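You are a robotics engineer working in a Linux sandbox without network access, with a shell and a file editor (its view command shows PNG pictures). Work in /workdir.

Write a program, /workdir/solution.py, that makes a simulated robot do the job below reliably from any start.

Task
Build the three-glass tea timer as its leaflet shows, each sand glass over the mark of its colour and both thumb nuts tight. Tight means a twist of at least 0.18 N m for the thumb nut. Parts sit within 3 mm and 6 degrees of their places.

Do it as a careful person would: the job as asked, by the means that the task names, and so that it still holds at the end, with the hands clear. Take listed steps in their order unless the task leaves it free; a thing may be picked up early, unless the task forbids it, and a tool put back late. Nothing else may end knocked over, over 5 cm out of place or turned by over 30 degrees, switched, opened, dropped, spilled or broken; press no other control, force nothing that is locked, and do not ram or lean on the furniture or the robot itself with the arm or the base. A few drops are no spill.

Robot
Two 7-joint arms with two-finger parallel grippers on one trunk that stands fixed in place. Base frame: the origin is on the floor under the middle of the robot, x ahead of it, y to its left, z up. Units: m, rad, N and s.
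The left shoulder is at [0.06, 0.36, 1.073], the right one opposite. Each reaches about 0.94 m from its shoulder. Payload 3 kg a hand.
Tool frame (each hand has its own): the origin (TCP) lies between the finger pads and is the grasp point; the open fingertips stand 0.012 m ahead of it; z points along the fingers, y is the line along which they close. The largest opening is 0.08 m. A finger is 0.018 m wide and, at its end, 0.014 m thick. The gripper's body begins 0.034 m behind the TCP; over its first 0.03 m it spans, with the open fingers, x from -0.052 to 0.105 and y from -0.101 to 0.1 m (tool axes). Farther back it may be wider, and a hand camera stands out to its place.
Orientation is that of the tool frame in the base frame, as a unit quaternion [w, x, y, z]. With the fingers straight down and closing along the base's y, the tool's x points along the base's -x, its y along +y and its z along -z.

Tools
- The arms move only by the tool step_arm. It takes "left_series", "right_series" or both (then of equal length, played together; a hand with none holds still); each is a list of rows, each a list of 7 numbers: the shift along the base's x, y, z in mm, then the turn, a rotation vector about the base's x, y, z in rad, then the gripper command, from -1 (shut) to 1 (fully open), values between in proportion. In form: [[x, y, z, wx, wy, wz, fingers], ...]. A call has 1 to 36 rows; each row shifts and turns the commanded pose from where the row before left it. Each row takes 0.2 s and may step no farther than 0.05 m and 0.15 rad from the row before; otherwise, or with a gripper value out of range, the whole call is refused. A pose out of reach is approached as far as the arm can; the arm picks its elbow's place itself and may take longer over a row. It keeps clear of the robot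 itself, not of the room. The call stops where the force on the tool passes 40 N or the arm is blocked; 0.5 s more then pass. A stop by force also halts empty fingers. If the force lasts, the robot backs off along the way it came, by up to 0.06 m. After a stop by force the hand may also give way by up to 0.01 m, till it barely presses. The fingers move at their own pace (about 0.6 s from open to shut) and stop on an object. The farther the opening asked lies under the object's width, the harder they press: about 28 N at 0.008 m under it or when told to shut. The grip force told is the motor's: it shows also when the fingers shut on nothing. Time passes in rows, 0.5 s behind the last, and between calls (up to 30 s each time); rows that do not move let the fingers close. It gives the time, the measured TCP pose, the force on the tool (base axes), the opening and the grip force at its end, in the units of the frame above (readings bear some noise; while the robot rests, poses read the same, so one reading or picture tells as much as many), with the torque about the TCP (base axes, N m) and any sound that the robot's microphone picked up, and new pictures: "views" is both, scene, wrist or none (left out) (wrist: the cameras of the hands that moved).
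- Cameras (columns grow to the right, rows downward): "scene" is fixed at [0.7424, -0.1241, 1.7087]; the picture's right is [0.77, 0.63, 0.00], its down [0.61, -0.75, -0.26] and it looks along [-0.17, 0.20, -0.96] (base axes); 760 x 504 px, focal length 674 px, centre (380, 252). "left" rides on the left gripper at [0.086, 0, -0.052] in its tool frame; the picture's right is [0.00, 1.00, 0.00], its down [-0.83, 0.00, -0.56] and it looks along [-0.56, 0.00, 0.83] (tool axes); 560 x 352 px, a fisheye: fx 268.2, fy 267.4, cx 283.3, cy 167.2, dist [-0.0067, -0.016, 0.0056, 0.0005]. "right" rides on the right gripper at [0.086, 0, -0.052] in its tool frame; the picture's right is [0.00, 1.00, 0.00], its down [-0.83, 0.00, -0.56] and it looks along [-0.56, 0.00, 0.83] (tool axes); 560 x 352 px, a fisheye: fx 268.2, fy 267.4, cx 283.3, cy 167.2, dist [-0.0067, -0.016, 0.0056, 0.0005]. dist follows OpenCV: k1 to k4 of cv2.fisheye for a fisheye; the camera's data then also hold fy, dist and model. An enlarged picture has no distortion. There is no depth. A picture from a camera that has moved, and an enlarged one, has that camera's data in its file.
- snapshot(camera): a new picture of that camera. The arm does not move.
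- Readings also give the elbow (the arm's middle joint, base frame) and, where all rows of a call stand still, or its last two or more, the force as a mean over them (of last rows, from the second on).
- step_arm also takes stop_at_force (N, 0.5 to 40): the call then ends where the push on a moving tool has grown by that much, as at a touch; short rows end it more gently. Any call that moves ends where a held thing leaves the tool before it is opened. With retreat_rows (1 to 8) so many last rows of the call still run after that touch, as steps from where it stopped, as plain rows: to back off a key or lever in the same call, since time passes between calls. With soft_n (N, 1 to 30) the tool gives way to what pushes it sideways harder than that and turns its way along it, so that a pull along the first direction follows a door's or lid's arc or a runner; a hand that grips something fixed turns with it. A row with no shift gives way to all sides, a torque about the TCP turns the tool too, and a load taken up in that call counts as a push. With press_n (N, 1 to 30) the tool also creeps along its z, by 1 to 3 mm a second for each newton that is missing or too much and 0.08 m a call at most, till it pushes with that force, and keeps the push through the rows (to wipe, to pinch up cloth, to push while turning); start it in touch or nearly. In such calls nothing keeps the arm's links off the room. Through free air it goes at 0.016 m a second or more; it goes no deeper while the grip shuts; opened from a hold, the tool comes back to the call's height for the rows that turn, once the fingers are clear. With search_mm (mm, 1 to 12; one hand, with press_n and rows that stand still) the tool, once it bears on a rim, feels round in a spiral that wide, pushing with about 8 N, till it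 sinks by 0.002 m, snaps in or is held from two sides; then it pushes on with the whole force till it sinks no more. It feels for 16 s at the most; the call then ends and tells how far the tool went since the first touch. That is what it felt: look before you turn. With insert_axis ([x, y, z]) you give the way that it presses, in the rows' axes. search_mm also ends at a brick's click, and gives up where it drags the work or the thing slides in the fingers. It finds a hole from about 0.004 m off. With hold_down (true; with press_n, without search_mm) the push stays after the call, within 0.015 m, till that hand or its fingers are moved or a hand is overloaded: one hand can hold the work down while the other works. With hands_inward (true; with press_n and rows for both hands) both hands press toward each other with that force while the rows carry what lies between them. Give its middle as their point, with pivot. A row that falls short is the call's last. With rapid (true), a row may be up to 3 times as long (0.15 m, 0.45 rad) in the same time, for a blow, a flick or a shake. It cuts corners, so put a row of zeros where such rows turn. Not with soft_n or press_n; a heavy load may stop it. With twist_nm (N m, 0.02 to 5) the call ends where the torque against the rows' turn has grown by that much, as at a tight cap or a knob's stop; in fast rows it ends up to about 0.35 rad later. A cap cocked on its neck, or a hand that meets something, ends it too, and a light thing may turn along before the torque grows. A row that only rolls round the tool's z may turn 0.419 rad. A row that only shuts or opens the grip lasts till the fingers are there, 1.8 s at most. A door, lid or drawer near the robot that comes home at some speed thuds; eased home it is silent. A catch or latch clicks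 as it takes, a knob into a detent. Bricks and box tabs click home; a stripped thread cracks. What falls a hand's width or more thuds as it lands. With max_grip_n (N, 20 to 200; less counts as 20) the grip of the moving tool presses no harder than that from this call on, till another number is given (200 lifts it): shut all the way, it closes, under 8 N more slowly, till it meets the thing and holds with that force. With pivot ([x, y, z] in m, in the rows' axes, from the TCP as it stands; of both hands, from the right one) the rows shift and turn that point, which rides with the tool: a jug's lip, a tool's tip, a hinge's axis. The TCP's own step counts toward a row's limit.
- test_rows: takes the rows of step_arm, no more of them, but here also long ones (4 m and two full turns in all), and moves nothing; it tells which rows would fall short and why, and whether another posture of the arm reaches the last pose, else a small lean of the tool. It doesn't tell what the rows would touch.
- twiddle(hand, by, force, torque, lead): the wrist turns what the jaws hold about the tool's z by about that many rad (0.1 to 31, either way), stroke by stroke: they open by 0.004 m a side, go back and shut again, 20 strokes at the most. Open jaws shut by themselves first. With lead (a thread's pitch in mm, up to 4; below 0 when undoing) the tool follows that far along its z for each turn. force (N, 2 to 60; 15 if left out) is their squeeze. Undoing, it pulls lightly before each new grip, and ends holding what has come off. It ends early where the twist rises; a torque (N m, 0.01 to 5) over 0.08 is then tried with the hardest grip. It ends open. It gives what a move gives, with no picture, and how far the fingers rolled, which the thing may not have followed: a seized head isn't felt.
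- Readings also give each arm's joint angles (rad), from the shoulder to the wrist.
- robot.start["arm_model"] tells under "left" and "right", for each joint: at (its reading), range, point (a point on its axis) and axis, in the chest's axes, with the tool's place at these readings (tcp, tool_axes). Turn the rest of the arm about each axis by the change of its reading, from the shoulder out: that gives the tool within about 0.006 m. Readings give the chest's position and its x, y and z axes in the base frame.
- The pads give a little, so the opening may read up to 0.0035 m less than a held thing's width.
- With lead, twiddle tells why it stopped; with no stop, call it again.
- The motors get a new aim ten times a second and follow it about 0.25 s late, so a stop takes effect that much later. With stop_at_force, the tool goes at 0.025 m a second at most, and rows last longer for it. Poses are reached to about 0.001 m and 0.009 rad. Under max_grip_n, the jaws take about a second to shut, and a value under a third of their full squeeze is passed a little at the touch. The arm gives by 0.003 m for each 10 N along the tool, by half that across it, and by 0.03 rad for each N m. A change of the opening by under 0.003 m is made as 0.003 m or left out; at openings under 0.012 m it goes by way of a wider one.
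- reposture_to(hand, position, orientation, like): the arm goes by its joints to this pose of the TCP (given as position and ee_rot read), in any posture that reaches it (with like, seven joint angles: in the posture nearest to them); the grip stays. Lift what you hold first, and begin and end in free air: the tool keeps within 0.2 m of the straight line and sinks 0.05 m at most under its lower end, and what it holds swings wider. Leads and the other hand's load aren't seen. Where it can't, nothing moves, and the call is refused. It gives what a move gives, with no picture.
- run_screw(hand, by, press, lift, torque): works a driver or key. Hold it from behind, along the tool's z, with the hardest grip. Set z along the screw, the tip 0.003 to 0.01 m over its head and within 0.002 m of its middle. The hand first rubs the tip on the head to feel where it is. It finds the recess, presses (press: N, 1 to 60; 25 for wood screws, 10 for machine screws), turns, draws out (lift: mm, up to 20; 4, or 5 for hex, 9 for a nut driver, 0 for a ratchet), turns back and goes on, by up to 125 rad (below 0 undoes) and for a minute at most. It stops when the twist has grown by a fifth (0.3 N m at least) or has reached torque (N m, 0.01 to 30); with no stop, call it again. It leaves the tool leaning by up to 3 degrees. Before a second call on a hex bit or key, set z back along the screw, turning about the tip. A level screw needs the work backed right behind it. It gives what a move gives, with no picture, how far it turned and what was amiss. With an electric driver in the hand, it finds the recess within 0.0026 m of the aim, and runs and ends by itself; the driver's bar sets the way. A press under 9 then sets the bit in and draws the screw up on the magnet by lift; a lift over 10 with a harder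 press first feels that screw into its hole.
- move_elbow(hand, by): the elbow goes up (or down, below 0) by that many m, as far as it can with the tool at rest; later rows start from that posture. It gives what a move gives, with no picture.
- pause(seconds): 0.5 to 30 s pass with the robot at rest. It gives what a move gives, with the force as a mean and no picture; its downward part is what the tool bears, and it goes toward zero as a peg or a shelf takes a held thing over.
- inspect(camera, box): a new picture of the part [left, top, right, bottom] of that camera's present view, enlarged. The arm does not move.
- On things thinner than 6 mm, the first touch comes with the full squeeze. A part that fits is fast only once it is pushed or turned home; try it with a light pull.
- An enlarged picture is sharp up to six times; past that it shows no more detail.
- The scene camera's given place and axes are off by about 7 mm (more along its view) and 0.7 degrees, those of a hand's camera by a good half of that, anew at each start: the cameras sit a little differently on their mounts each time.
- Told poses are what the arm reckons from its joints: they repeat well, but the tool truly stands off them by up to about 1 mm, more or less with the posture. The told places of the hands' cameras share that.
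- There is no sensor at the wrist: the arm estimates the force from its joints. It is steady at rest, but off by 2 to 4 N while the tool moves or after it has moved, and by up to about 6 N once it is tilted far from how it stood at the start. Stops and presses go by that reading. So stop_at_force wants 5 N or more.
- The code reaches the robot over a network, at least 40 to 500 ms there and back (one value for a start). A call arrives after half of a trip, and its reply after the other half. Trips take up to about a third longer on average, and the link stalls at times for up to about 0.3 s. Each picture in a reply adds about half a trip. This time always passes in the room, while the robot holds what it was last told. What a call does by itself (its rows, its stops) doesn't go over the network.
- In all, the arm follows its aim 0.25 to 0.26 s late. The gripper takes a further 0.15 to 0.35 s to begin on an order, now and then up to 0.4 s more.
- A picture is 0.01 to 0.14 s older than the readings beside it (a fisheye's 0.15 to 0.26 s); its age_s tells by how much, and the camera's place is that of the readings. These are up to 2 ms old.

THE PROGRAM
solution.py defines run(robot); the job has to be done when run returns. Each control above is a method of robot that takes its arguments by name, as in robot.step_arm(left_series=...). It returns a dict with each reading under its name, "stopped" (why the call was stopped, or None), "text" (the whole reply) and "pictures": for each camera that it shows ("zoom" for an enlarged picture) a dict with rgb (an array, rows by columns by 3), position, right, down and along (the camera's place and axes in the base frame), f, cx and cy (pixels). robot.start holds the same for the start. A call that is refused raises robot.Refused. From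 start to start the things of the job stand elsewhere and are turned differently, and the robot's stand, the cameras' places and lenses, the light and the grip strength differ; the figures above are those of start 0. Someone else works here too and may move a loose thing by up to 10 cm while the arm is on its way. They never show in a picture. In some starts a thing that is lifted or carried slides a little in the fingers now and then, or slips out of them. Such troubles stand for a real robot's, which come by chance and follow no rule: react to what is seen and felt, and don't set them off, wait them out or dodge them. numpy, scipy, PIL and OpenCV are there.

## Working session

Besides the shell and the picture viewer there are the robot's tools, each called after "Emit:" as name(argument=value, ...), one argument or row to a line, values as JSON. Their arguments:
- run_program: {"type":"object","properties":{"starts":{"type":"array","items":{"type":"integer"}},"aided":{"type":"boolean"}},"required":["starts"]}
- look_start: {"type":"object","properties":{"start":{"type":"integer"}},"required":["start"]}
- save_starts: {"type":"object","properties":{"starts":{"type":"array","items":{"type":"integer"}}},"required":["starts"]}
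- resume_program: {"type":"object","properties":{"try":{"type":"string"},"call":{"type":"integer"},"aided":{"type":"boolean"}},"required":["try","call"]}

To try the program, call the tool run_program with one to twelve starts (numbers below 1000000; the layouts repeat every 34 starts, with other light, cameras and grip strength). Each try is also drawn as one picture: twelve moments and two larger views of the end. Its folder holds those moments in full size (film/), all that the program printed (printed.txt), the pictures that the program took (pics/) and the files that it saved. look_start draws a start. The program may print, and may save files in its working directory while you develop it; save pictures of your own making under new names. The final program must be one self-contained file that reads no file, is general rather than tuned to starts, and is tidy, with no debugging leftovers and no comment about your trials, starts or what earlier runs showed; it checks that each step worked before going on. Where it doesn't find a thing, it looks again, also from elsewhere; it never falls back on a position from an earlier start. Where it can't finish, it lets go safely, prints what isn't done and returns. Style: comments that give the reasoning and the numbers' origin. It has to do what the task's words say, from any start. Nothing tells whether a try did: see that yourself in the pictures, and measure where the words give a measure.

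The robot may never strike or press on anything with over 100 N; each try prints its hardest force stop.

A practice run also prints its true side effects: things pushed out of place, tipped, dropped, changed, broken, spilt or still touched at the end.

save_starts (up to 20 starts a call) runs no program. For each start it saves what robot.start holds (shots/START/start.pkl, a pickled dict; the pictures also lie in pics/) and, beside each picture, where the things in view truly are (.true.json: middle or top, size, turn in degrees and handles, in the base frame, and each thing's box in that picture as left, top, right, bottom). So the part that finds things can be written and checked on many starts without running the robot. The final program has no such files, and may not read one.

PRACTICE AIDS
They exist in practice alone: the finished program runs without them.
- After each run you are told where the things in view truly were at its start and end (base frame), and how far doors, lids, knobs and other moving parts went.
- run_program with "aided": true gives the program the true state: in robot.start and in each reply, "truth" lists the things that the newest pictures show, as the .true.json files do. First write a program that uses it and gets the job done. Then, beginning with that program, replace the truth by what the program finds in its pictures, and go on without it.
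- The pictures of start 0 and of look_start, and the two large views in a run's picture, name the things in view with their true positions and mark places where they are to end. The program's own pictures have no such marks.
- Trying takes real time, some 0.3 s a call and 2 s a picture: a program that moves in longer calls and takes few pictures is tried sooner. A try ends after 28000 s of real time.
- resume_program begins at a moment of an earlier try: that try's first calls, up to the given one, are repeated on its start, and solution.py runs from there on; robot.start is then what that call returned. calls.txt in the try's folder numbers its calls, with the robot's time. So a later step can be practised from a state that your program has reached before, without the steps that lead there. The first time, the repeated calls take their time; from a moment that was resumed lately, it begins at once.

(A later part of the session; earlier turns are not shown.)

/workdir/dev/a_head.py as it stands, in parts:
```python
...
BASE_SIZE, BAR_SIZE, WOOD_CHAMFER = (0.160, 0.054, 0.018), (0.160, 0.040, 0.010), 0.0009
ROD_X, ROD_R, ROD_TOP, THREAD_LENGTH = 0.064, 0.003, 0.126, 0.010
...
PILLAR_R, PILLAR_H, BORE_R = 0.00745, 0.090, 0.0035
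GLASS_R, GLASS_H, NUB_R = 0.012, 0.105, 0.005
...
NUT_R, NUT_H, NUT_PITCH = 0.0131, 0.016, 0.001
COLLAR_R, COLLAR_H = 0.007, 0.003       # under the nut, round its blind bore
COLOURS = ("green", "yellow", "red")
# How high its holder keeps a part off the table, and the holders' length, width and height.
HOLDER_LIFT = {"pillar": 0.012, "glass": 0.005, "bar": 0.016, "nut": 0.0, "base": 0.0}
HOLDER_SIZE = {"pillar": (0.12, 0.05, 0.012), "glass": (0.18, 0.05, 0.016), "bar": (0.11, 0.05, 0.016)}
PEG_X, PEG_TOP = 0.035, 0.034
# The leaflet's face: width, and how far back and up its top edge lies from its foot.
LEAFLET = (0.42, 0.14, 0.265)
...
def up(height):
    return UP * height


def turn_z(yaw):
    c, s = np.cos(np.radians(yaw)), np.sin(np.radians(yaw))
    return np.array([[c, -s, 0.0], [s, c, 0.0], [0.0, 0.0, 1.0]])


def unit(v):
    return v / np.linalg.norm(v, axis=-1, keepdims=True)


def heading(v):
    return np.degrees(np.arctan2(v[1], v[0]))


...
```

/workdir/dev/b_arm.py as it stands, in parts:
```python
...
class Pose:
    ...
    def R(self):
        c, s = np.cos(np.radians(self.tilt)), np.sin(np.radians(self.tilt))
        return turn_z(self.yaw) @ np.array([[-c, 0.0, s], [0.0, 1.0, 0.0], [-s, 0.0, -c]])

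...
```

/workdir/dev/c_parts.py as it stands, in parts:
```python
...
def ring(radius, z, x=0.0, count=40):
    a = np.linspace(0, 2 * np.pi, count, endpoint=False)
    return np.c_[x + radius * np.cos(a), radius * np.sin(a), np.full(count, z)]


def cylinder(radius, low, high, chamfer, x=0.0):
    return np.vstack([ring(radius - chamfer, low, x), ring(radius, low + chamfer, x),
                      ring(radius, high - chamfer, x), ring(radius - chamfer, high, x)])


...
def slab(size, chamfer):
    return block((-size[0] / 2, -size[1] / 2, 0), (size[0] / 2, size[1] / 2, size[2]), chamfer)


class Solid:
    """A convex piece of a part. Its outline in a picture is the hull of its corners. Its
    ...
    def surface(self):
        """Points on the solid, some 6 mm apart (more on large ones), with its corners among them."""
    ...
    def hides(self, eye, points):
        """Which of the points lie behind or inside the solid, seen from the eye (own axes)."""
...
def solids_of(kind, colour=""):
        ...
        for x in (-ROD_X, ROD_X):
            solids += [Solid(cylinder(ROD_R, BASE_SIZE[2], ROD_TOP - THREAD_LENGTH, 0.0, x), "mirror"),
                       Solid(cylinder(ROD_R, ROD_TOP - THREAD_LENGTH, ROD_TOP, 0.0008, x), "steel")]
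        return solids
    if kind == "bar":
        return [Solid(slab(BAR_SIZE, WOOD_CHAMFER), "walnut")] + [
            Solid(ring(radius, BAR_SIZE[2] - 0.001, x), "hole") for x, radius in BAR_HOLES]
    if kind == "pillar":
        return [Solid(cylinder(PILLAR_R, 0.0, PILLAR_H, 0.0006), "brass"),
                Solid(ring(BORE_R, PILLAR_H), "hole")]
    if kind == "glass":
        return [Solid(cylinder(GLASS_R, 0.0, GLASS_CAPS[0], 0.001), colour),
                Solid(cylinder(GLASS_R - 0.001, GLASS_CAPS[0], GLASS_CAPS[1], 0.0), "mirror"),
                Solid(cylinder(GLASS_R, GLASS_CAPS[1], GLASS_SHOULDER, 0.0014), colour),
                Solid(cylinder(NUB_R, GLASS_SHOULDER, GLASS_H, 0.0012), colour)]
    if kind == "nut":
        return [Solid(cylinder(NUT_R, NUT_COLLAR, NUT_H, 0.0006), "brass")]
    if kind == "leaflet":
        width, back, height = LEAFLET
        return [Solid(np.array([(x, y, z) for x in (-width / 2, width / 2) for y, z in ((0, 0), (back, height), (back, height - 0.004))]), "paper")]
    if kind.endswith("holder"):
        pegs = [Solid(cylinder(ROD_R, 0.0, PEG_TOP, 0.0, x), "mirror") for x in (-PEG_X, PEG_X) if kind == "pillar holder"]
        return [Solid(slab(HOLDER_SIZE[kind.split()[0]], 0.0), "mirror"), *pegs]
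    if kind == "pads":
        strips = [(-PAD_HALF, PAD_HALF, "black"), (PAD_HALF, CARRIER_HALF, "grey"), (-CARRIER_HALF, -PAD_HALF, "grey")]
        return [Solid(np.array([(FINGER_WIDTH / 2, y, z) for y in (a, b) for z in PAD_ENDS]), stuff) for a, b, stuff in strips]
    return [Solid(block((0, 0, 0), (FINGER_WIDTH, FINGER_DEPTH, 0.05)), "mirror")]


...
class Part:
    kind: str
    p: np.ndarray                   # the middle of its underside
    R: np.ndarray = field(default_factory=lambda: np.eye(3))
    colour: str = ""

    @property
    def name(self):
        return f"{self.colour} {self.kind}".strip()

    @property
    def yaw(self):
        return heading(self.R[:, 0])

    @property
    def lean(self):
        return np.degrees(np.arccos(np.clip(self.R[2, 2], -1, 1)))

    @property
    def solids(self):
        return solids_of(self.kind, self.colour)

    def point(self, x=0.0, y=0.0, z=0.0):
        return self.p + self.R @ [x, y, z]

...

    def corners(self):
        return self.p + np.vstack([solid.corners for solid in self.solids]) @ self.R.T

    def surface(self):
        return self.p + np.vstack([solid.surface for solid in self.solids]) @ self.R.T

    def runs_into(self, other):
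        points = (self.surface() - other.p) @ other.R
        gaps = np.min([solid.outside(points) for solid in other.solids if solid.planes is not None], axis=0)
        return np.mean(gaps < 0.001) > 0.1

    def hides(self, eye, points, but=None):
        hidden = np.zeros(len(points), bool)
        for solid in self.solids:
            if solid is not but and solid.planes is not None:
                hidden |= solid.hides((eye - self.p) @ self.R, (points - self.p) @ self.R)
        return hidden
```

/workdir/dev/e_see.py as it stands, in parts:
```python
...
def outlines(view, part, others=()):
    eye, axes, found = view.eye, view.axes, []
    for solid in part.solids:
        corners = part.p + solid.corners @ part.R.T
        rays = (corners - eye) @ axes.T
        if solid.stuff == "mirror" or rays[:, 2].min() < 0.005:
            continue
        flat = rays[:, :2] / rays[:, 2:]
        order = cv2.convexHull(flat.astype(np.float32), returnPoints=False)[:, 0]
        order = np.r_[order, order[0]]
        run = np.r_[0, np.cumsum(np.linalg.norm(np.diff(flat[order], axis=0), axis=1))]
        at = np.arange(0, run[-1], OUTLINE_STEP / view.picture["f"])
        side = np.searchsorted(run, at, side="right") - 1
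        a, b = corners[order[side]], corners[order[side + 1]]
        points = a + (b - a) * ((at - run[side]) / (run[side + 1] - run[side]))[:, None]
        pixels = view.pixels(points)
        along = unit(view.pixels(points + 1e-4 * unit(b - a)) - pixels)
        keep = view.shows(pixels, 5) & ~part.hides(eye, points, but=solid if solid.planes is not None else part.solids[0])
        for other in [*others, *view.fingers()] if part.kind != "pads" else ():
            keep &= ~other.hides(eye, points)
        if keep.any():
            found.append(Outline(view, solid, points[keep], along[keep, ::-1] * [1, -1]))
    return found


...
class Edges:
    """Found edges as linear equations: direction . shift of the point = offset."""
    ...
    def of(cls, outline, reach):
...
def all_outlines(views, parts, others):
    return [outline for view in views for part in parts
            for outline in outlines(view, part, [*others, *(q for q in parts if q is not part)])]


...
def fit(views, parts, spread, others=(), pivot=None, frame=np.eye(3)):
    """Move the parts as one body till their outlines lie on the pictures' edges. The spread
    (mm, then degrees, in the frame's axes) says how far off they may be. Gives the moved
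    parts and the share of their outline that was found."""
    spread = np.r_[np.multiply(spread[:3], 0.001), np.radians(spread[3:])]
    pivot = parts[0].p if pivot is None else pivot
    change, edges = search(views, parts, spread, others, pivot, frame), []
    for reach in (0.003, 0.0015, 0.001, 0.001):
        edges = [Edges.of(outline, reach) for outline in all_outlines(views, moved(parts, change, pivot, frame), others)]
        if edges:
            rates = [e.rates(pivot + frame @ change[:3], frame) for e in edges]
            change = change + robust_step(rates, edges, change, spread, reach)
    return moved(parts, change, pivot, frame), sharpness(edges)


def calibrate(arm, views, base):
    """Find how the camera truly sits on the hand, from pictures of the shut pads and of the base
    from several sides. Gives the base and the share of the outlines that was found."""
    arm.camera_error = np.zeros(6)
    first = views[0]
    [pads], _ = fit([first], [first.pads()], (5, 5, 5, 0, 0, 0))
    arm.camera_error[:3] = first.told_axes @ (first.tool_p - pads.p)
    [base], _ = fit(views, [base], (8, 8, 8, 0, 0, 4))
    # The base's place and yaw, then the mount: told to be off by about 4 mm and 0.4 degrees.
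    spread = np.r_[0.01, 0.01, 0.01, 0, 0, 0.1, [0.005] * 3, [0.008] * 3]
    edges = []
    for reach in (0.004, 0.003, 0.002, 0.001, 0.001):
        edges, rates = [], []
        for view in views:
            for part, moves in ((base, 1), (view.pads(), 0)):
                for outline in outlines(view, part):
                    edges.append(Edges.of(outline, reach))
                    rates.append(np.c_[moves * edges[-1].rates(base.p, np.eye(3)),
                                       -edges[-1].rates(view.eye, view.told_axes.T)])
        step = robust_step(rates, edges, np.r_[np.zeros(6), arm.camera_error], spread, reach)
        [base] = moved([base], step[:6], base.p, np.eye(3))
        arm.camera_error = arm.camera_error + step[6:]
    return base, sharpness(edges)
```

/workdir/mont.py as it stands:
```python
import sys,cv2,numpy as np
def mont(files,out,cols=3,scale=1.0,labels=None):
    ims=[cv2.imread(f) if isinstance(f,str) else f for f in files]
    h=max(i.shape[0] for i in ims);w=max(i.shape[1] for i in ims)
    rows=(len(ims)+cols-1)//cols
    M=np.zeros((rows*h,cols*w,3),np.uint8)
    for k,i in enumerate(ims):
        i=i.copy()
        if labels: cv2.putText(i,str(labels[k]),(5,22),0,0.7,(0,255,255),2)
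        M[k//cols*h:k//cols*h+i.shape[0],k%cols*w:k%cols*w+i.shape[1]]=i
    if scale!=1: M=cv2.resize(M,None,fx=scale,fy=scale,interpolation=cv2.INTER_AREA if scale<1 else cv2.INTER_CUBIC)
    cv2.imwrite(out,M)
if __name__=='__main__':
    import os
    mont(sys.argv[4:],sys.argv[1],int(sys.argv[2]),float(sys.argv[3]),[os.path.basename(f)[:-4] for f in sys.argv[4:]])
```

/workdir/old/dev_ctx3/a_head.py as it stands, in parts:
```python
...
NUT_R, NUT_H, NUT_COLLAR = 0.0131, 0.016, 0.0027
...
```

```bash
cd /workdir; for s in 9 15 34 4 70; do echo == $s; grep "X " runs/018_start$s/log.txt | sed 's/^\[[0-9]* #[0-9]*\] X //' | awk '/ base /{for(i=1;i<=NF;i++){if($i=="z")z=$(i+1); if($i=="Fz")f=$(i+1); if($i=="M")m=$(i+1); if($i=="base")b=$(i+1); if($i=="rel")r=$(i+1); if($i=="yaw")y=$(i+1)}; if($1!=p){printf "\n%s z%s F%s: ",$1,z,f}; p=$1; printf "[y%s M%s b%d r%d] ",y,m,b,r}' | grep -v "^undo" | cut -c1-330; done
```

```text
== 9

grip z0.8629 F-2.5: [y-36 M-0.02 b169 r81] 
snug z0.8628 F4.4: [y-46 M-0.01 b169 r71] [y-56 M0.02 b169 r61] [y-66 M0.02 b169 r50] [y-76 M0.02 b169 r41] [y-86 M-0.05 b169 r31] [y-96 M0.03 b169 r21] [y-106 M0.11 b169 r11] [y-116 M0.15 b169 r1] [y-126 M0.13 b168 r-7] [y-136 M-0.06 b163 r-11] 
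grip z0.8629 F-3.5: [y-36 M-0.11 b169 r-11] 
pressed z0.861 F19.2: [y-36 M-0.02 b169 r-11] 
turn z0.8609 F17.1: [y-43 M0.15 b163 r-12] [y-50 M0.15 b156 r-12] [y-57 M0.19 b149 r-12] [y-64 M0.23 b141 r-11] 
grip z0.8659 F-0.7: [y-36 M-0.01 b148 r-12] 
pressed z0.8649 F21.0: [y-36 M-0.03 b148 r-12] 
turn z0.8649 F19.2: [y-43 M0.19 b148 r-16] [y-50 M0.07 b148 r-20] [y-57 M0.16 b148 r-24] [y-64 M0.27 b148 r-28] 
grip z0.8668 F-1.4: [y-36 M0.03 b148 r-11] 
pressed z0.8647 F20.5: [y-36 M-0.03 b148 r-11] 
turn z0.8647 F19.8: [y-43 M0.14 b148 r-15] [y-50 M0.3 b148 r-20] [y-57 M0.14 b148 r-22] [y-64 M0.22 b148 r-27] 
grip z0.8633 F-3.8: [y-11 M0.02 b147 r-10] 
held z0.8639 F-3.6: [y-16 M0.08 b147 r-11] [y-21 M0.14 b147 r-12] [y-26 M0.23 b147 r-14] [y-31 M0.12 b147 r-14] [y-36 M0.1 b147 r-14] [y-41 M0.08 b147 r-14] [y-46 M0.19 b147 r-15] [y-51 M0.23 b147 r-17] [y-56 M0.09 b147 r-17] [y-61 M0.16 b147 r-17] [y-66 M0.09 b148 r-18] [y-71 M-0.01 b148 r-19] 
grip z0.8619 F-2.1: [y-11 M-0.02 b148 r-18] 
held z0.8616 F-1.9: [y-19 M0.12 b147 r-18] [y-27 M0.19 b147 r-18] [y-35 M0.16 b148 r-19] [y-43 M0.19 b148 r-19] [y-51 M0.29 b148 r-20] 
grip z0.8639 F-4.2: [y-11 M-0.05 b148 r-20] 
held z0.8631 F5.7: [y-19 M0.28 b148 r-21] [y-27 M0.18 b148 r-21] [y-35 M0.24 b147 r-20] [y-43 M0.02 b147 r-21] [y-51 M0.24 b147 r-22] 
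grip z0.8636 F-0.7: [y-11 M0.05 b147 r-22] 
held z0.8608 F12.3: [y-19 M0.25 b147 r-24] [y-27 M0.38 b147 r-25] [y-35 M0.4 b147 r-26] [y-43 M0.26 b147 r-28] [y-51 M-0.03 b147 r-28] 
== 15

grip z0.8644 F-0.1: [y119 M-0.08 b85 r-110] 
snug z0.8638 F5.0: [y109 M-0.19 b85 r-120] [y99 M-0.11 b85 r-130] [y89 M-0.08 b85 r-140] [y79 M0.01 b85 r-150] [y69 M-0.16 b84 r-159] [y59 M-0.16 b84 r-169] [y49 M-0.08 b84 r-179] [y39 M-0.09 b83 r172] [y29 M0.0 b83 r162] [y19 M-0.08 b79 r158] 
grip z0.8639 F0.0: [y119 M-0.13 b85 r158] 
pressed z0.8634 F24.7: [y119 M-0.11 b85 r158] 
turn z0.8634 F22.7: [y112 M-0.02 b85 r157] [y105 M0.07 b85 r157] [y98 M0.05 b85 r154] [y91 M0.0 b85 r153] 
grip z0.8649 F0.2: [y119 M-0.2 b85 r162] 
pressed z0.8635 F23.2: [y119 M-0.18 b85 r162] 
turn z0.8635 F22.1: [y112 M-0.02 b85 r161] [y105 M-0.03 b85 r158] [y98 M0.05 b85 r153] [y91 M0.05 b85 r152] 
grip z0.8667 F0.8: [y119 M-0.07 b84 r161] 
pressed z0.8634 F17.9: [y119 M-0.01 b84 r161] 
turn z0.8633 F17.8: [y112 M-0.07 b84 r161] [y105 M0.06 b84 r159] [y98 M0.23 b84 r155] [y91 M0.08 b84 r154] 
grip z0.8632 F-0.3: [y119 M-0.04 b84 r163] 
held z0.8631 F0.2: [y114 M-0.08 b82 r163] [y109 M-0.19 b82 r162] [y104 M-0.09 b80 r163] [y99 M0.04 b76 r162] [y94 M-0.16 b72 r162] [y89 M-0.16 b67 r162] [y84 M-0.17 b64 r162] [y79 M-0.17 b60 r162] [y74 M-0.14 b55 r162] [y69 M-0.05 b52 r161] [y64 M-0.08 b47 r162] [y59 M-0.12 b43 r161] 
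grip z0.8616 F-0.9: [y119 M-0.05 b43 r161] 
held z0.8616 F0.0: [y111 M-0.05 b36 r161] [y103 M-0.12 b29 r161] [y95 M0.02 b23 r162] [y87 M0.0 b20 r161] [y79 M-0.05 b18 r161] 
grip z0.8631 F0.0: [y119 M-0.17 b18 r161] 
held z0.8618 F5.5: [y111 M-0.07 b18 r161] [y103 M-0.05 b18 r160] [y95 M-0.07 b16 r160] [y87 M0.03 b10 r161] [y79 M0.01 b7 r158] 
== 34

grip z0.8635 F-0.3: [y-37 M-0.15 b-90 r-157] 
snug z0.8635 F3.9: [y-47 M-0.09 b-91 r-166] [y-57 M-0.15 b-91 r-176] [y-67 M-0.08 b-91 r174] [y-77 M-0.26 b-91 r164] [y-87 M-0.12 b-91 r154] [y-97 M-0.1 b-91 r144] [y-107 M-0.1 b-91 r134] [y-117 M-0.1 b-96 r129] 
grip z0.8627 F0.6: [y-37 M-0.12 b-90 r129] 
pressed z0.8624 F22.5: [y-37 M0.04 b-90 r129] 
turn z0.8608 F20.3: [y-44 M0.0 b-90 r126] [y-51 M0.15 b-93 r123] [y-58 M0.1 b-97 r120] [y-65 M-0.01 b-104 r120] 
grip z0.8643 F1.0: [y-37 M-0.1 b-97 r132] 
pressed z0.8647 F23.5: [y-37 M-0.08 b-97 r132] 
turn z0.8646 F23.0: [y-44 M0.12 b-97 r126] [y-51 M0.18 b-97 r119] [y-58 M0.15 b-97 r114] [y-65 M0.1 b-97 r110] 
grip z0.8663 F0.5: [y-37 M0.06 b-97 r136] 
pressed z0.8665 F19.8: [y-37 M-0.06 b-97 r136] 
turn z0.8651 F17.8: [y-44 M-0.07 b-97 r133] [y-51 M0.18 b-97 r126] [y-58 M0.22 b-97 r119] [y-65 M0.25 b-97 r113] 
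grip z0.8635 F-0.6: [y-61 M-0.14 b-96 r136] 
held z0.863 F-0.4: [y-66 M0.01 b-96 r132] [y-71 M0.12 b-96 r127] [y-76 M0.16 b-96 r123] [y-81 M0.38 b-96 r120] [y-86 M0.22 b-96 r119] [y-91 M0.17 b-96 r117] [y-96 M0.19 b-96 r116] [y-101 M0.23 b-96 r114] [y-106 M0.15 b-96 r112] [y-111 M-0.06 b-96 r112] [y-116 M-0.01 b-96 r112] [y-121 M0.04 b-96 r112] 
grip z0.8614 F-0.3: [y-61 M0.0 b-96 r112] 
held z0.8612 F-0.3: [y-69 M0.34 b-97 r112] [y-77 M0.15 b-97 r112] [y-85 M0.12 b-96 r111] [y-93 M0.3 b-96 r111] [y-101 M0.29 b-96 r110] 
grip z0.8641 F0.0: [y-61 M-0.2 b-96 r110] 
held z0.8641 F10.5: [y-69 M0.31 b-96 r109] [y-77 M0.12 b-96 r109] [y-85 M0.02 b-96 r108] [y-93 M0.15 b-96 r108] [y-101 M0.16 b-96 r108] 
grip z0.8632 F0.5: [y-61 M-0.26 b-96 r108] 
held z0.8616 F17.4: [y-69 M0.11 b-96 r108] [y-77 M0.34 b-96 r107] [y-85 M0.11 b-97 r108] [y-93 M0.29 b-97 r108] [y-101 M0.26 b-97 r108] 
== 4

grip z0.8638 F-0.1: [y118 M0.1 b141 r90] 
snug z0.8636 F3.9: [y108 M-0.11 b141 r80] [y98 M-0.04 b141 r70] [y88 M0.1 b141 r60] [y78 M0.05 b141 r50] [y68 M0.15 b141 r40] [y58 M0.14 b141 r30] [y48 M0.21 b141 r20] [y38 M0.13 b141 r11] [y28 M0.1 b141 r2] [y18 M0.27 b138 r-4] [y8 M0.18 b134 r-7] 
grip z0.8634 F-2.2: [y118 M0.06 b140 r-7] 
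pressed z0.8605 F14.0: [y118 M0.21 b140 r-7] 
turn z0.8604 F10.9: [y111 M0.34 b133 r-7] [y104 M0.38 b126 r-7] [y97 M0.34 b120 r-8] [y90 M0.32 b113 r-8] 
grip z0.8645 F-2.1: [y118 M0.07 b119 r-7] 
pressed z0.8642 F18.4: [y118 M0.08 b119 r-7] 
turn z0.8641 F18.0: [y111 M0.29 b119 r-13] [y104 M0.29 b119 r-18] [y97 M0.35 b119 r-22] [y90 M0.36 b118 r-24] 
grip z0.867 F-2.0: [y118 M-0.02 b128 r-3] 
pressed z0.8644 F15.7: [y118 M0.02 b128 r-3] 
turn z0.8642 F15.1: [y111 M0.24 b128 r-9] [y104 M0.27 b128 r-16] [y97 M0.4 b126 r-19] [y90 M0.37 b124 r-21] 
grip z0.8639 F-0.2: [y93 M0.04 b124 r-1] 
held z0.8639 F-2.0: [y88 M0.15 b121 r-2] [y83 M0.23 b116 r-2] [y78 M0.32 b112 r-3] [y73 M0.31 b108 r-3] [y68 M0.18 b104 r-4] [y63 M-0.12 b100 r-5] [y58 M0.12 b96 r-5] [y53 M0.32 b95 r-8] [y48 M0.46 b93 r-9] [y43 M0.29 b90 r-11] [y38 M0.21 b87 r-12] [y33 M0.25 b84 r-12] 
grip z0.8619 F-1.0: [y93 M0.24 b84 r-12] 
held z0.8617 F-2.2: [y85 M0.27 b83 r-11] [y77 M0.19 b83 r-12] [y69 M0.3 b79 r-12] [y61 M0.24 b74 r-12] [y53 M0.32 b71 r-12] 
grip z0.8632 F-2.2: [y93 M0.21 b71 r-12] 
held z0.8623 F6.7: [y85 M0.31 b70 r-12] [y77 M0.33 b69 r-13] [y69 M0.14 b69 r-13] [y61 M0.29 b69 r-13] [y53 M0.08 b65 r-14] 
grip z0.8637 F-2.3: [y93 M0.08 b65 r-14] 
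held z0.8604 F12.2: [y85 M0.28 b62 r-15] [y77 M0.11 b55 r-15] [y69 M0.31 b47 r-15] [y61 M0.23 b40 r-16] [y53 M0.42 b32 r-16] 
== 70

grip z0.8643 F2.6: [y-45 M0.08 b-51 r-32] 
snug z0.8643 F6.8: [y-55 M-0.02 b-51 r-42] [y-65 M-0.02 b-51 r-52] [y-75 M-0.06 b-51 r-62] [y-85 M0.13 b-51 r-72] [y-95 M0.08 b-51 r-82] [y-105 M0.18 b-51 r-92] [y-115 M-0.02 b-51 r-102] [y-125 M0.11 b-52 r-110] [y-135 M0.12 b-52 r-120] [y-145 M0.26 b-55 r-127] [y-155 M0.11 b-63 r-129] 
grip z0.8632 F0.6: [y-45 M0.01 b-52 r-128] 
pressed z0.8602 F17.4: [y-45 M0.02 b-52 r-128] 
turn z0.86 F14.5: [y-52 M0.16 b-58 r-129] [y-59 M0.21 b-65 r-129] [y-66 M0.18 b-72 r-129] [y-73 M0.07 b-79 r-129] 
grip z0.8651 F0.3: [y-45 M-0.03 b-73 r-129] 
pressed z0.8639 F23.9: [y-45 M0.06 b-73 r-129] 
turn z0.8638 F22.1: [y-52 M0.2 b-73 r-130] [y-59 M0.46 b-73 r-135] [y-66 M0.21 b-73 r-139] [y-73 M0.3 b-76 r-141] 
grip z0.8669 F1.0: [y-45 M-0.07 b-76 r-128] 
pressed z0.8642 F19.1: [y-45 M0.1 b-77 r-127] 
turn z0.8642 F19.7: [y-52 M0.17 b-77 r-129] [y-59 M0.27 b-78 r-132] [y-66 M0.35 b-79 r-136] [y-73 M0.2 b-80 r-139] 
grip z0.864 F0.5: [y116 M0.12 b-80 r-126] 
snug z0.864 F6.6: [y106 M0.19 b-89 r-127] 
grip z0.8628 F-0.4: [y116 M0.02 b-81 r-126] 
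pressed z0.8611 F17.8: [y116 M0.08 b-81 r-126] 
turn z0.8599 F16.7: [y109 M0.24 b-85 r-127] [y102 M0.28 b-92 r-128] [y95 M0.15 b-98 r-128] [y88 M0.3 b-106 r-127] 
grip z0.8639 F0.4: [y116 M0.1 b-99 r-128] 
pressed z0.864 F26.0: [y116 M0.09 b-99 r-128] 
turn z0.864 F23.7: [y109 M0.31 b-102 r-129] [y102 M0.29 b-102 r-132] [y95 M0.4 b-104 r-134] [y88 M0.37 b-106 r-136] 
grip z0.8672 F-1.2: [y116 M0.11 b-106 r-130] 
pressed z0.8638 F17.5: [y116 M0.13 b-106 r-130] 
turn z0.8638 F15.8: [y109 M0.38 b-110 r-131] [y102 M0.27 b-111 r-133] [y95 M0.29 b-111 r-135] [y88 M0.32 b-112 r-135] 
grip z0.8634 F-1.1: [y216 M-0.01 b-97 r-131] 
held z0.8633 F-1.9: [y211 M0.06 b-100 r-131] [y206 M0.02 b-103 r-132] [y201 M0.12 b-108 r-131] [y196 M0.11 b-111 r-132] [y191 M-0.01 b-116 r-131] [y186 M-0.12 b-120 r-131] [y181 M0.14 b-123 r-132] [y176 M0.13 b-126 r-132] [y171 M0.09 b-129 r-132] [y166 M0.18 b-133 r-133] [y161 M0.15 b-138 r-132] [y156 M0.19 b-141 r-133] 
grip z0.8619 F-0.8: [y216 M-0.06 b-141 r-133] 
held z0.862 F-0.6: [y208 M-0.02 b-148 r-133] [y200 M0.03 b-155 r-133] [y192 M0.16 b-161 r-133] [y184 M0.14 b-168 r-132] [y176 M0.12 b-175 r-133] 
grip z0.8632 F0.0: [y216 M0.05 b-175 r-133] 
held z0.8621 F6.4: [y208 M0.24 b-177 r-132] [y200 M0.16 b-177 r-133] [y192 M0.12 b178 r-133] [y184 M0.04 b173 r-133] 
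```

```bash
cd /workdir; grep -n "max_grip\|twiddle" -r dev old tmp --include=*.py | cut -c1-220; for d in runs/00[4-9]* runs/010*; do echo $d; ls $d | head -5; done 2>/dev/null | head -40
```

```text
dev/t1.py:65:            r = R.call('twiddle', hand='right', by=20, force=15, lead=1.0, torque=0.3 if mode == 'A' else 0.05); show('twiddle'); print(R['joint angles']); tr()
dev/e4.py:8:        r=x.upd(robot.twiddle(hand=h,by=12,force=15,torque=0.05,lead=1.0)); x.show(h,r); print(r['right_joint angles'],time.time()-t0)
dev/x1.py:27:            k = {} if n is None else dict(max_grip_n=n)
old/dev_ctx3/t1.py:65:            r = R.call('twiddle', hand='right', by=20, force=15, lead=1.0, torque=0.3 if mode == 'A' else 0.05); show('twiddle'); print(R['joint angles']); tr()
old/dev_ctx3/e4.py:8:        r=x.upd(robot.twiddle(hand=h,by=12,force=15,torque=0.05,lead=1.0)); x.show(h,r); print(r['right_joint angles'],time.time()-t0)
old/dev_ctx3/x1.py:27:            k = {} if n is None else dict(max_grip_n=n)
runs/004_start0
calls.txt
film
film.png
pics
printed.txt
runs/005_start0
calls.txt
film
film.png
pics
printed.txt
runs/006_start8
a_pre.png
b_at.png
c_held.png
calls.txt
d_held.png
runs/007_start8
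c_0.png
c_1.png
c_2.png
c_3.png
c_4.png
runs/008_start8
calls.txt
d_held.png
e_over.png
f_over.png
film
runs/009_start8
a_p1.png
b_p0.png
b_p1.png
b_p2.png
c_p2.png
runs/010_start8
a.png
b0.png
b1.png
```

```bash
cd /workdir; grep -h -i "grip" runs/00[4-9]*/printed.txt runs/010*/printed.txt | cut -c1-260 | head -50; for s in 4 70 9 15 34; do grep "X pressed" runs/018_start$s/log.txt | head -1 | cut -c1-120; done
```

```text
left_grip_force: 0.0
right_grip_force: 0.1
left_grip_force: 0.1
right_grip_force: 0.1
left_grip_force: 0.0
right_grip_force: 19.9
left_grip_force: 0.1
right_grip_force: 33.3
[472 #277] X pressed z 0.8605 yaw 118 Fz 14.0 M 0.21 0.0264 20.0 nut 0.856 base 140.0 rel -7.0
[465 #281] X pressed z 0.8602 yaw -45 Fz 17.4 M 0.02 0.0264 24.0 nut 0.856 base -52.0 rel -128.0
[422 #278] X pressed z 0.861 yaw -36 Fz 19.2 M -0.02 0.0265 22.8 nut 0.856 base 169.0 rel -11.0
[563 #296] X pressed z 0.8634 yaw 119 Fz 24.7 M -0.11 0.0262 21.6 nut 0.856 base 85.0 rel 158.0
[384 #270] X pressed z 0.8624 yaw -37 Fz 22.5 M 0.04 0.0257 44.0 nut 0.856 base -90.0 rel 129.0
```

```bash
cd /workdir; cat dev/x1.py; ls runs/017_start0; cat runs/017_start0/printed.txt | cut -c1-220 | head -40; cat runs/017_start15/printed.txt | cut -c1-220 | head -30
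```

```text
def run(robot):
    np.set_printoptions(suppress=True, precision=4, linewidth=200)
    R = Arm(robot, 'right'); L = Arm(robot, 'left')
    T = robot.start['truth']
    B = [t for t in T if t['name'] == 'timer base']
    r = robot.step_arm(left_series=[[0]*6+[-1]], right_series=[[0]*6+[-1]])
    print('empty grip', r['left_grip_force'], r['right_grip_force'])
    if not (B and flat_distance(B[0]['centre'], (0.623, 0.018)) < 0.004): return
    R.fingers = L.fingers = -1
    L.fly(Pose(np.array([0.38, 0.3, 1.2])))
    if r['right_grip_force'] < 21.9 and r['right_grip_force'] > 20.7:
        for yaw, tilts in ((0, (0, 22, 28, 34, 40, 48)), (180, (-40, -46, -52, -58, -66, -74))):
            R.move(Pose(np.array([0.75, -0.12, 1.0]), yaw, tilts[0]))
            for tilt in tilts:
                p = Pose(np.array([0.80 if yaw == 0 else 0.85, -0.075, 0.80]), yaw, tilt)
                s = R.move(p.at_height(max(0.8, R.position[2])), p)
                R.move(p.at_height(0.73), step=0.003, stop_at_force=6)
                tip = 0.012 * np.cos(np.radians(tilt)) + 0.009 * abs(np.sin(np.radians(tilt)))
                print(tilt, s, R.position, 'tip', round(R.position[2] - tip - 0.73, 4), 'model', round(R.lowest_point(Pose(R.position, yaw, tilt)) - 0.73, 4), R['moment'], R['wrist_force'])
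                R.move(R.aim.at_height(0.82))
    else:
        p = Pose(np.array([0.523, -0.06, 0.7455]), 90)
        R.ask_opening(0.042); R.move(p.at_height(1.0), p.at_height(0.8)); R.lower(0.0545)
        for n in (None, 60, 150, 200):
            R.set_opening(0.036); R.fingers = -1
            k = {} if n is None else dict(max_grip_n=n)
            R.call('step_arm', right_series=[[0]*6+[-1]]*10, **k)
            print(n, R['width'], R['grip_force'])
        R.set_opening(0.042); R.move(p.at_height(0.9))
        r = robot.test_rows(right_series=[[100, 0, 0, 0, 0, 0, 1], [500, 0, 0, 0, 0, 0, 1], [-500, 0, 0, 0, 0, 0, 1]]); print({k: v for k, v in r.items()})
        r = robot.test_rows(right_series=[[10, 0, 0, 0, 0, 0, 1]]); print({k: v for k, v in r.items()})
        r = robot.test_rows(right_series=[[-140, 340, 280, 0, 0, 0, 1]]); print({k: v for k, v in r.items()})
        r = robot.test_rows(right_series=[[0, 0, 0, 0, 0, 3.0, 1], [0, 0, 0, 0, 0, 1.0, 1]]); print({k: v for k, v in r.items()})
calls.txt
film
film.png
pics
printed.txt
solution.py
empty grip 20.6 21.7
0 None [ 0.8002 -0.075   0.7427] tip 0.0007 model 0.0467 [-0.07, 0.02, -0.06] [0.1, 0.1, 2.2]
22 None [ 0.8059 -0.0728  0.7628] tip 0.0183 model 0.0246 [-0.25, 0.15, -0.3] [0.9, 0.8, -0.4]
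28 None [ 0.7994 -0.0754  0.7454] tip 0.0006 model -0.0043 [-0.13, 0.31, -0.06] [0.4, -0.2, 0.6]
34 None [ 0.7989 -0.0757  0.7456] tip 0.0006 model -0.0155 [-0.01, 0.31, -0.15] [0.8, 1.0, 0.5]
40 None [ 0.7991 -0.0748  0.7526] tip 0.0076 model -0.0195 [-0.17, 0.3, -0.31] [0.7, 0.9, 0.0]
48 None [ 0.7993 -0.0753  0.7668] tip 0.0221 model -0.0192 [-0.11, 0.45, -0.23] [-0.7, 0.2, 0.5]
-40 None [ 0.8487 -0.0767  0.7453] tip 0.0003 model 0.0073 [-0.15, 0.26, -0.15] [0.3, 0.2, 0.3]
-46 None [ 0.8502 -0.0744  0.7453] tip 0.0005 model 0.0008 [-0.06, 0.18, -0.19] [0.5, 0.8, -0.5]
-52 None [ 0.8497 -0.0751  0.7448] tip 0.0003 model -0.006 [0.0, 0.31, -0.23] [0.3, 0.4, 0.4]
-58 None [ 0.8501 -0.0753  0.7499] tip 0.0059 model -0.007 [0.16, 0.37, -0.18] [-0.3, 0.2, 0.1]
-66 None [ 0.8501 -0.0746  0.7596] tip 0.0165 model -0.005 [0.03, 0.34, -0.25] [0.5, 0.9, -0.6]
-74 None [ 0.8502 -0.0748  0.7681] tip 0.0261 model -0.0035 [0.09, 0.24, -0.52] [0.3, 0.5, -2.2]
empty grip 16.5 16.9
```

```bash
cd /workdir; cat runs/017_start34/printed.txt | cut -c1-250 | head -8; for d in runs/017_*; do echo -n "$d "; head -1 $d/printed.txt; done; grep -n "twiddle" -A12 runs/00[4-9]*/printed.txt runs/010*/printed.txt | cut -c1-330 | head -70
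```

```text
empty grip 22.6 34.1
None 0.0261 44.0
60 0.0261 44.5
150 0.0261 43.7
200 0.0261 44.1
{'stopped': None, 'text': 'right hand would fall short: row 2, 3 (row 2: the arm is stretched; short by 0.314 m and 0.0 rad; another posture of the arm reaches the last pose)', 'right hand would fall short': 'row 2, 3 (row 2: the arm is stretched; sh
{'stopped': None, 'text': 'every row is in reach', 'every row is in reach': '', 'truth': [{'name': 'timer base', 'centre': [0.623, 0.018, 0.793], 'size': [0.16, 0.054, 0.126], 'yaw': -87.0, 'tilt': 0, 'foot_top_z': [0.73, 0.856]}, {'name': 'green san
{'stopped': None, 'text': 'right hand would fall short: row 1 (row 1: the arm would meet the other arm; short by 0.155 m and 0.0 rad; no clear posture reaches the last pose from here)', 'right hand would fall short': 'row 1 (row 1: the arm would meet
runs/017_start0 empty grip 20.6 21.7
runs/017_start10 empty grip 21.6 22.6
runs/017_start11 empty grip 28.5 25.4
runs/017_start12 empty grip 30.8 31.1
runs/017_start13 empty grip 26.7 24.7
runs/017_start15 empty grip 16.5 16.9
runs/017_start3 empty grip 17.8 16.5
runs/017_start34 empty grip 22.6 34.1
runs/017_start5 empty grip 21.4 23.4
runs/017_start6 empty grip 28.9 31.0
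runs/017_start7 empty grip 30.2 29.6
runs/017_start9 empty grip 18.2 14.3
```

```bash
cd /workdir; grep -n "fit1[2-9] \|marks\|PRINT" runs/016_start4/log.txt | head -20 | cut -c1-200; python3 mont.py tmp/m.png 3 0.8 runs/016_start4/fit01[3-8].jpg
```

```text
45:[206 #104]    fit12 leave_seated pillar 0.86 d [-0.3 -0.2  0.1] r [ 0.   0.3 -0. ] err [-0.3  1.  -0.1]
46:[212 #107]    fit13 see_timer base 0.95 d [0.2 0.7 0.8] r [0.  0.  0.1] err [-0.4  2.5  0.6] 0.7
47:[224 #111]    fit14 see_timer base 0.83 d [-0.8 -2.8 -0.5] r [ 0.   0.  -0.2] err [-1.2 -0.3  0.1] 0.5
48:[224 #111] PRINT Looking again: the colour marks could not be read.
59:[278 #133]    fit15 see_timer base 0.93 d [1.  1.6 0.6] r [0.  0.  0.9] err [-0.4  2.4  0.4] 0.8
60:[290 #137]    fit16 see_timer base 0.86 d [-1.  -2.6 -0.3] r [ 0.   0.  -0.3] err [-1.4 -0.1  0.1] 0.5
61:[290 #137] PRINT Looking again: the colour marks could not be read.
73:[345 #159]    fit17 see_timer base 0.92 d [ 1.2 -0.3  0.6] r [0.  0.  0.2] err [-0.7  2.3  0.4] 0.7
74:[356 #161] PRINT Looking again: the left hand did not get where it should (out of reach).
85:[409 #183]    fit18 see_timer base 0.93 d [0.5 2.2 0.5] r [0.  0.  0.3] err [-0.6  2.5  0.3] 0.7
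86:[422 #187]    fit19 see_timer base 0.88 d [-1.1 -2.8 -0.2] r [ 0.   0.  -0.3] err [-1.6 -0.3  0.2] 0.5
87:[422 #187] read_marks ('red', 'yellow', 'green') 
234:[980 #572] PRINT py", line 1502, in regrip
```

View /workdir/tmp/m.png

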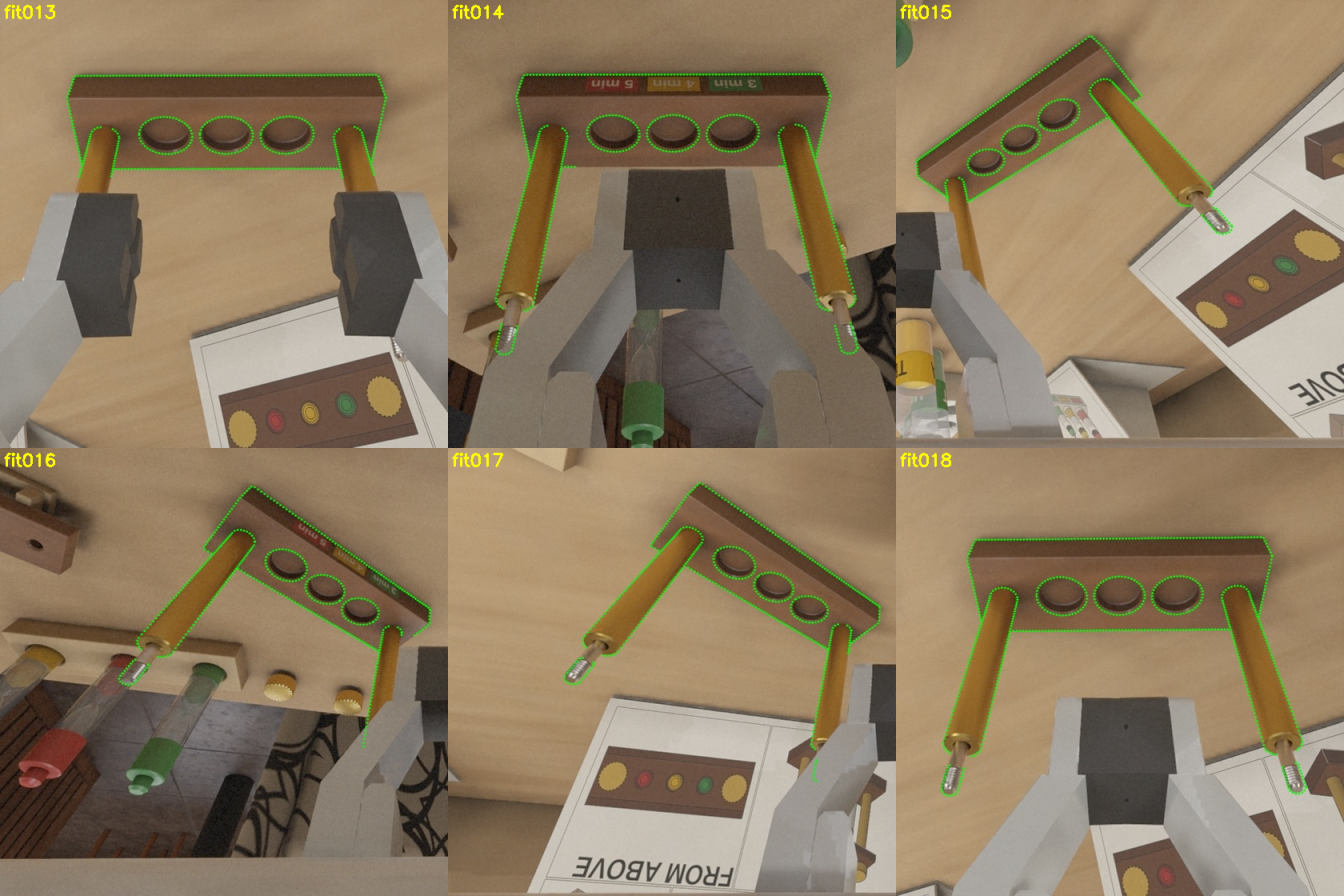

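```bash
cd /workdir; python3 - <<'EOF'
import re
p='dev/c_parts.py'; s=open(p).read()
s=s.replace('''        return [Solid(cylinder(PILLAR_R, 0.0, PILLAR_H, 0.0006), "brass"),
                Solid(ring(BORE_R, PILLAR_H), "hole")]''','''        return [Solid(cylinder(PILLAR_R, 0.0, PILLAR_H, 0.0006), "brass"),
                Solid(ring(BORE_R, 0.0), "hole"), Solid(ring(BORE_R, PILLAR_H), "hole")]''')
s=s.replace('''        return [Solid(cylinder(NUT_R, NUT_COLLAR, NUT_H, 0.0006), "brass")]''','''        return [Solid(cylinder(NUT_R, COLLAR_H, NUT_H, 0.0006), "brass"),
                Solid(cylinder(COLLAR_R, 0.0, COLLAR_H, 0.0), "mirror"), Solid(ring(ROD_R, 0.0), "hole")]''')
s=s.replace('''    if kind.endswith("holder"):
        pegs = [Solid(cylinder(ROD_R, 0.0, PEG_TOP, 0.0, x), "mirror") for x in (-PEG_X, PEG_X) if kind == "pillar holder"]
        return [Solid(slab(HOLDER_SIZE[kind.split()[0]], 0.0), "mirror"), *pegs]
''','''    if kind.endswith("holder"):
        return [Solid(slab(size, 0.0) + [x, 0, 0], "mirror") for x, size in HOLDER_BLOCKS[kind.split()[0]]]
''')
s=s.replace('''    colour: str = ""

    @property
    def name(self):
        return f"{self.colour} {self.kind}".strip()

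    @property
    def yaw(self):''','''    colour: str = ""
    sure: bool = True               # or else it wants a closer look before it is grasped

    @property
    def name(self):
        return f"{self.colour} {self.kind}".strip()

    @property
    def middle(self):
        return self.point(z=HEIGHTS.get(self.kind, 0.0) / 2)

    @property
    def yaw(self):''')
s=s.replace('''    @property
    def solids(self):
        return solids_of(self.kind, self.colour)
''','''    @property
    def lies(self):
        """Whether it leans too much, either way up, for the fingers to right it as they shut."""
        return 15 < self.lean < 165

    @property
    def solids(self):
        return solids_of(self.kind, self.colour)
''')
s=s.replace('''    def corners(self):
        return self.p + np.vstack''','''    def turned_to(self, R):
        """The part in that orientation, about the same middle."""
        return replace(self, p=self.middle - R @ self.R.T @ (self.middle - self.p), R=R)

    def turned_over(self):
        return self.turned_to(self.R * [-1, 1, -1])

    def resting(self, floor, lean=0.0, yaw=0.0):
        """The part leaning toward that yaw, with its lowest point at the floor's height."""
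        part = self.turned_to(turn_z(yaw) @ Rotation.from_euler("y", lean, degrees=True).as_matrix())
        return replace(part, p=part.p + up(floor - part.bottom))

    @property
    def bottom(self):
        return self.corners()[:, 2].min()

    def settled(self, floor):
        """The part once it has tipped onto its nearest face or side."""
        lean = 90 * round(self.lean / 90)
        return self.resting(floor, lean, heading(self.R[:, 2]) if lean == 90 else self.yaw)

    def corners(self):
        return self.p + np.vstack''')
s=s.replace('''        points = (self.surface() - other.p) @ other.R
''','''        """Whether its core lies in the other; a part that only rests on it does not."""
        points = (0.6 * self.surface() + 0.4 * self.middle - other.p) @ other.R
''')
open(p,'w').write(s)

p='dev/a_head.py'; s=open(p).read()
s=s.replace('''# How high its holder keeps a part off the table, and the holders' length, width and height.
HOLDER_LIFT = {"pillar": 0.012, "glass": 0.005, "bar": 0.016, "nut": 0.0, "base": 0.0}
HOLDER_SIZE = {"pillar": (0.12, 0.05, 0.012), "glass": (0.18, 0.05, 0.016), "bar": (0.11, 0.05, 0.016)}
PEG_X, PEG_TOP = 0.035, 0.034
''','''HEIGHTS = {"pillar": PILLAR_H, "glass": GLASS_H, "bar": BAR_SIZE[2], "nut": NUT_H}
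BAR_TOP = BASE_SIZE[2] + PILLAR_H + BAR_SIZE[2]
# How high its holder keeps a part off the table, and the holders as blocks (x, size): a board
# with two pegs, a rack, and a plate with two ribs.
HOLDER_LIFT = {"pillar": 0.012, "glass": 0.005, "bar": 0.016, "nut": 0.0}
HOLDER_BLOCKS = {
    "pillar": [(0.0, (0.12, 0.05, 0.012)), (-0.035, (0.006, 0.006, 0.034)), (0.035, (0.006, 0.006, 0.034))],
    "glass": [(0.0, (0.18, 0.05, 0.016))],
    "bar": [(0.0, (0.11, 0.05, 0.004)), (-0.05, (0.01, 0.05, 0.016)), (0.05, (0.01, 0.05, 0.016))]}
''')
open(p,'w').write(s)

p='dev/e_see.py'; s=open(p).read()
s=s.replace('''        if solid.stuff == "mirror" or rays[:, 2].min() < 0.005:
            continue
''','''        # A hole shows only from the side that it opens to, and its rim is tested just off the face.
        opens = (solid.stuff == "hole") * np.sign(solid.middle[2] - part.solids[0].middle[2]) * part.R[:, 2]
        if solid.stuff == "mirror" or rays[:, 2].min() < 0.005 or (opens.any() and opens @ unit(eye - corners[0]) < 0.25):
            continue
''')
s=s.replace('''~part.hides(eye, points, but=solid if solid.planes is not None else part.solids[0])''','''~part.hides(eye, points + 0.002 * opens, but=solid)''')
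s=s.replace('''    pivot = parts[0].p if pivot is None else pivot
''','''    pivot = parts[0].middle if pivot is None else pivot
''')
s=s.replace('''def calibrate(arm, views, base):''','''def evidence(views, part, others):
    """The length of outline that the pictures bear out, less the length that they don't. Unlike
    the share, it favours the guess that explains more."""
    edges = [Edges.of(outline, 0.001) for outline in all_outlines(views, [part], others)]
    return sum(e.lengths @ (2 * e.sharp - 1) for e in edges)


def calibrate(arm, views, base):''')
open(p,'w').write(s)
EOF
cat tmp/n1.py | head -30; grep -n "HOLDER_LIFT\[k\]" dev/off.py; ls runs/018_start5 | head -30 | tr '\n' ' '
```

```text
exec(open('/workdir/dev/off.py').read())
def loadfit(f):
    d=pickle.load(open(f,'rb')); a=FakeArm(d['hand']); a.camera_error=d['err']; a.table_colour=d['col']; a.w=d['w']
    pic=dict(d['pic']); pic['rgb']=cv2.imdecode(pic['rgb'],1); return View(a,pic),d
if __name__=='__main__':
  ims=[]
  for f,flip in (('runs/016_start1/fit167.pkl',1),('runs/016_start1/fit040.pkl',0)):
    v,d=loadfit(f); [p],_=fit([v],[Part(*d['parts'][0])],(3,3,0,0,0,0)); im=draw(v,[],2)
    rings=[(0.0131,0),(0.0131,0.011),(0.0065,0.011),(0.0065,0.016),(0.003,0.016)] if flip else [(0.0131,0.005),(0.0131,0.016),(0.0131,0.0027)]
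    c=p.p+([0,0,0] )
    for r,z in rings:
        for u in v.pixels(c+ring(r,z,count=60)): cv2.circle(im,tuple(np.round((u+.5)*2).astype(int)),1,(0,255,0),-1)
    h=im.shape[0]; ims.append(im[h//2-300:h//2+300,h//2-300:h//2+300]); print(p.p,im.shape)
  cv2.imwrite('tmp/m.png',np.hstack(ims))
50:            k,c=K[t['name']]; p=Part(k,np.array([*t['centre'][:2],0.73+HOLDER_LIFT[k]]),turn_z(t['yaw']),c)
calls.txt film film.png fit001.jpg fit001.pkl fit002.jpg fit002.pkl fit003.jpg fit003.pkl fit004.jpg fit004.pkl fit005.jpg fit005.pkl fit006.jpg fit006.pkl fit007.jpg fit007.pkl fit008.jpg fit008.pkl fit009.jpg fit009.pkl fit010.jpg fit010.pkl fit011.jpg fit011.pkl fit012.jpg fit012.pkl fit013.jpg fit013.pkl fit014.jpg 
```

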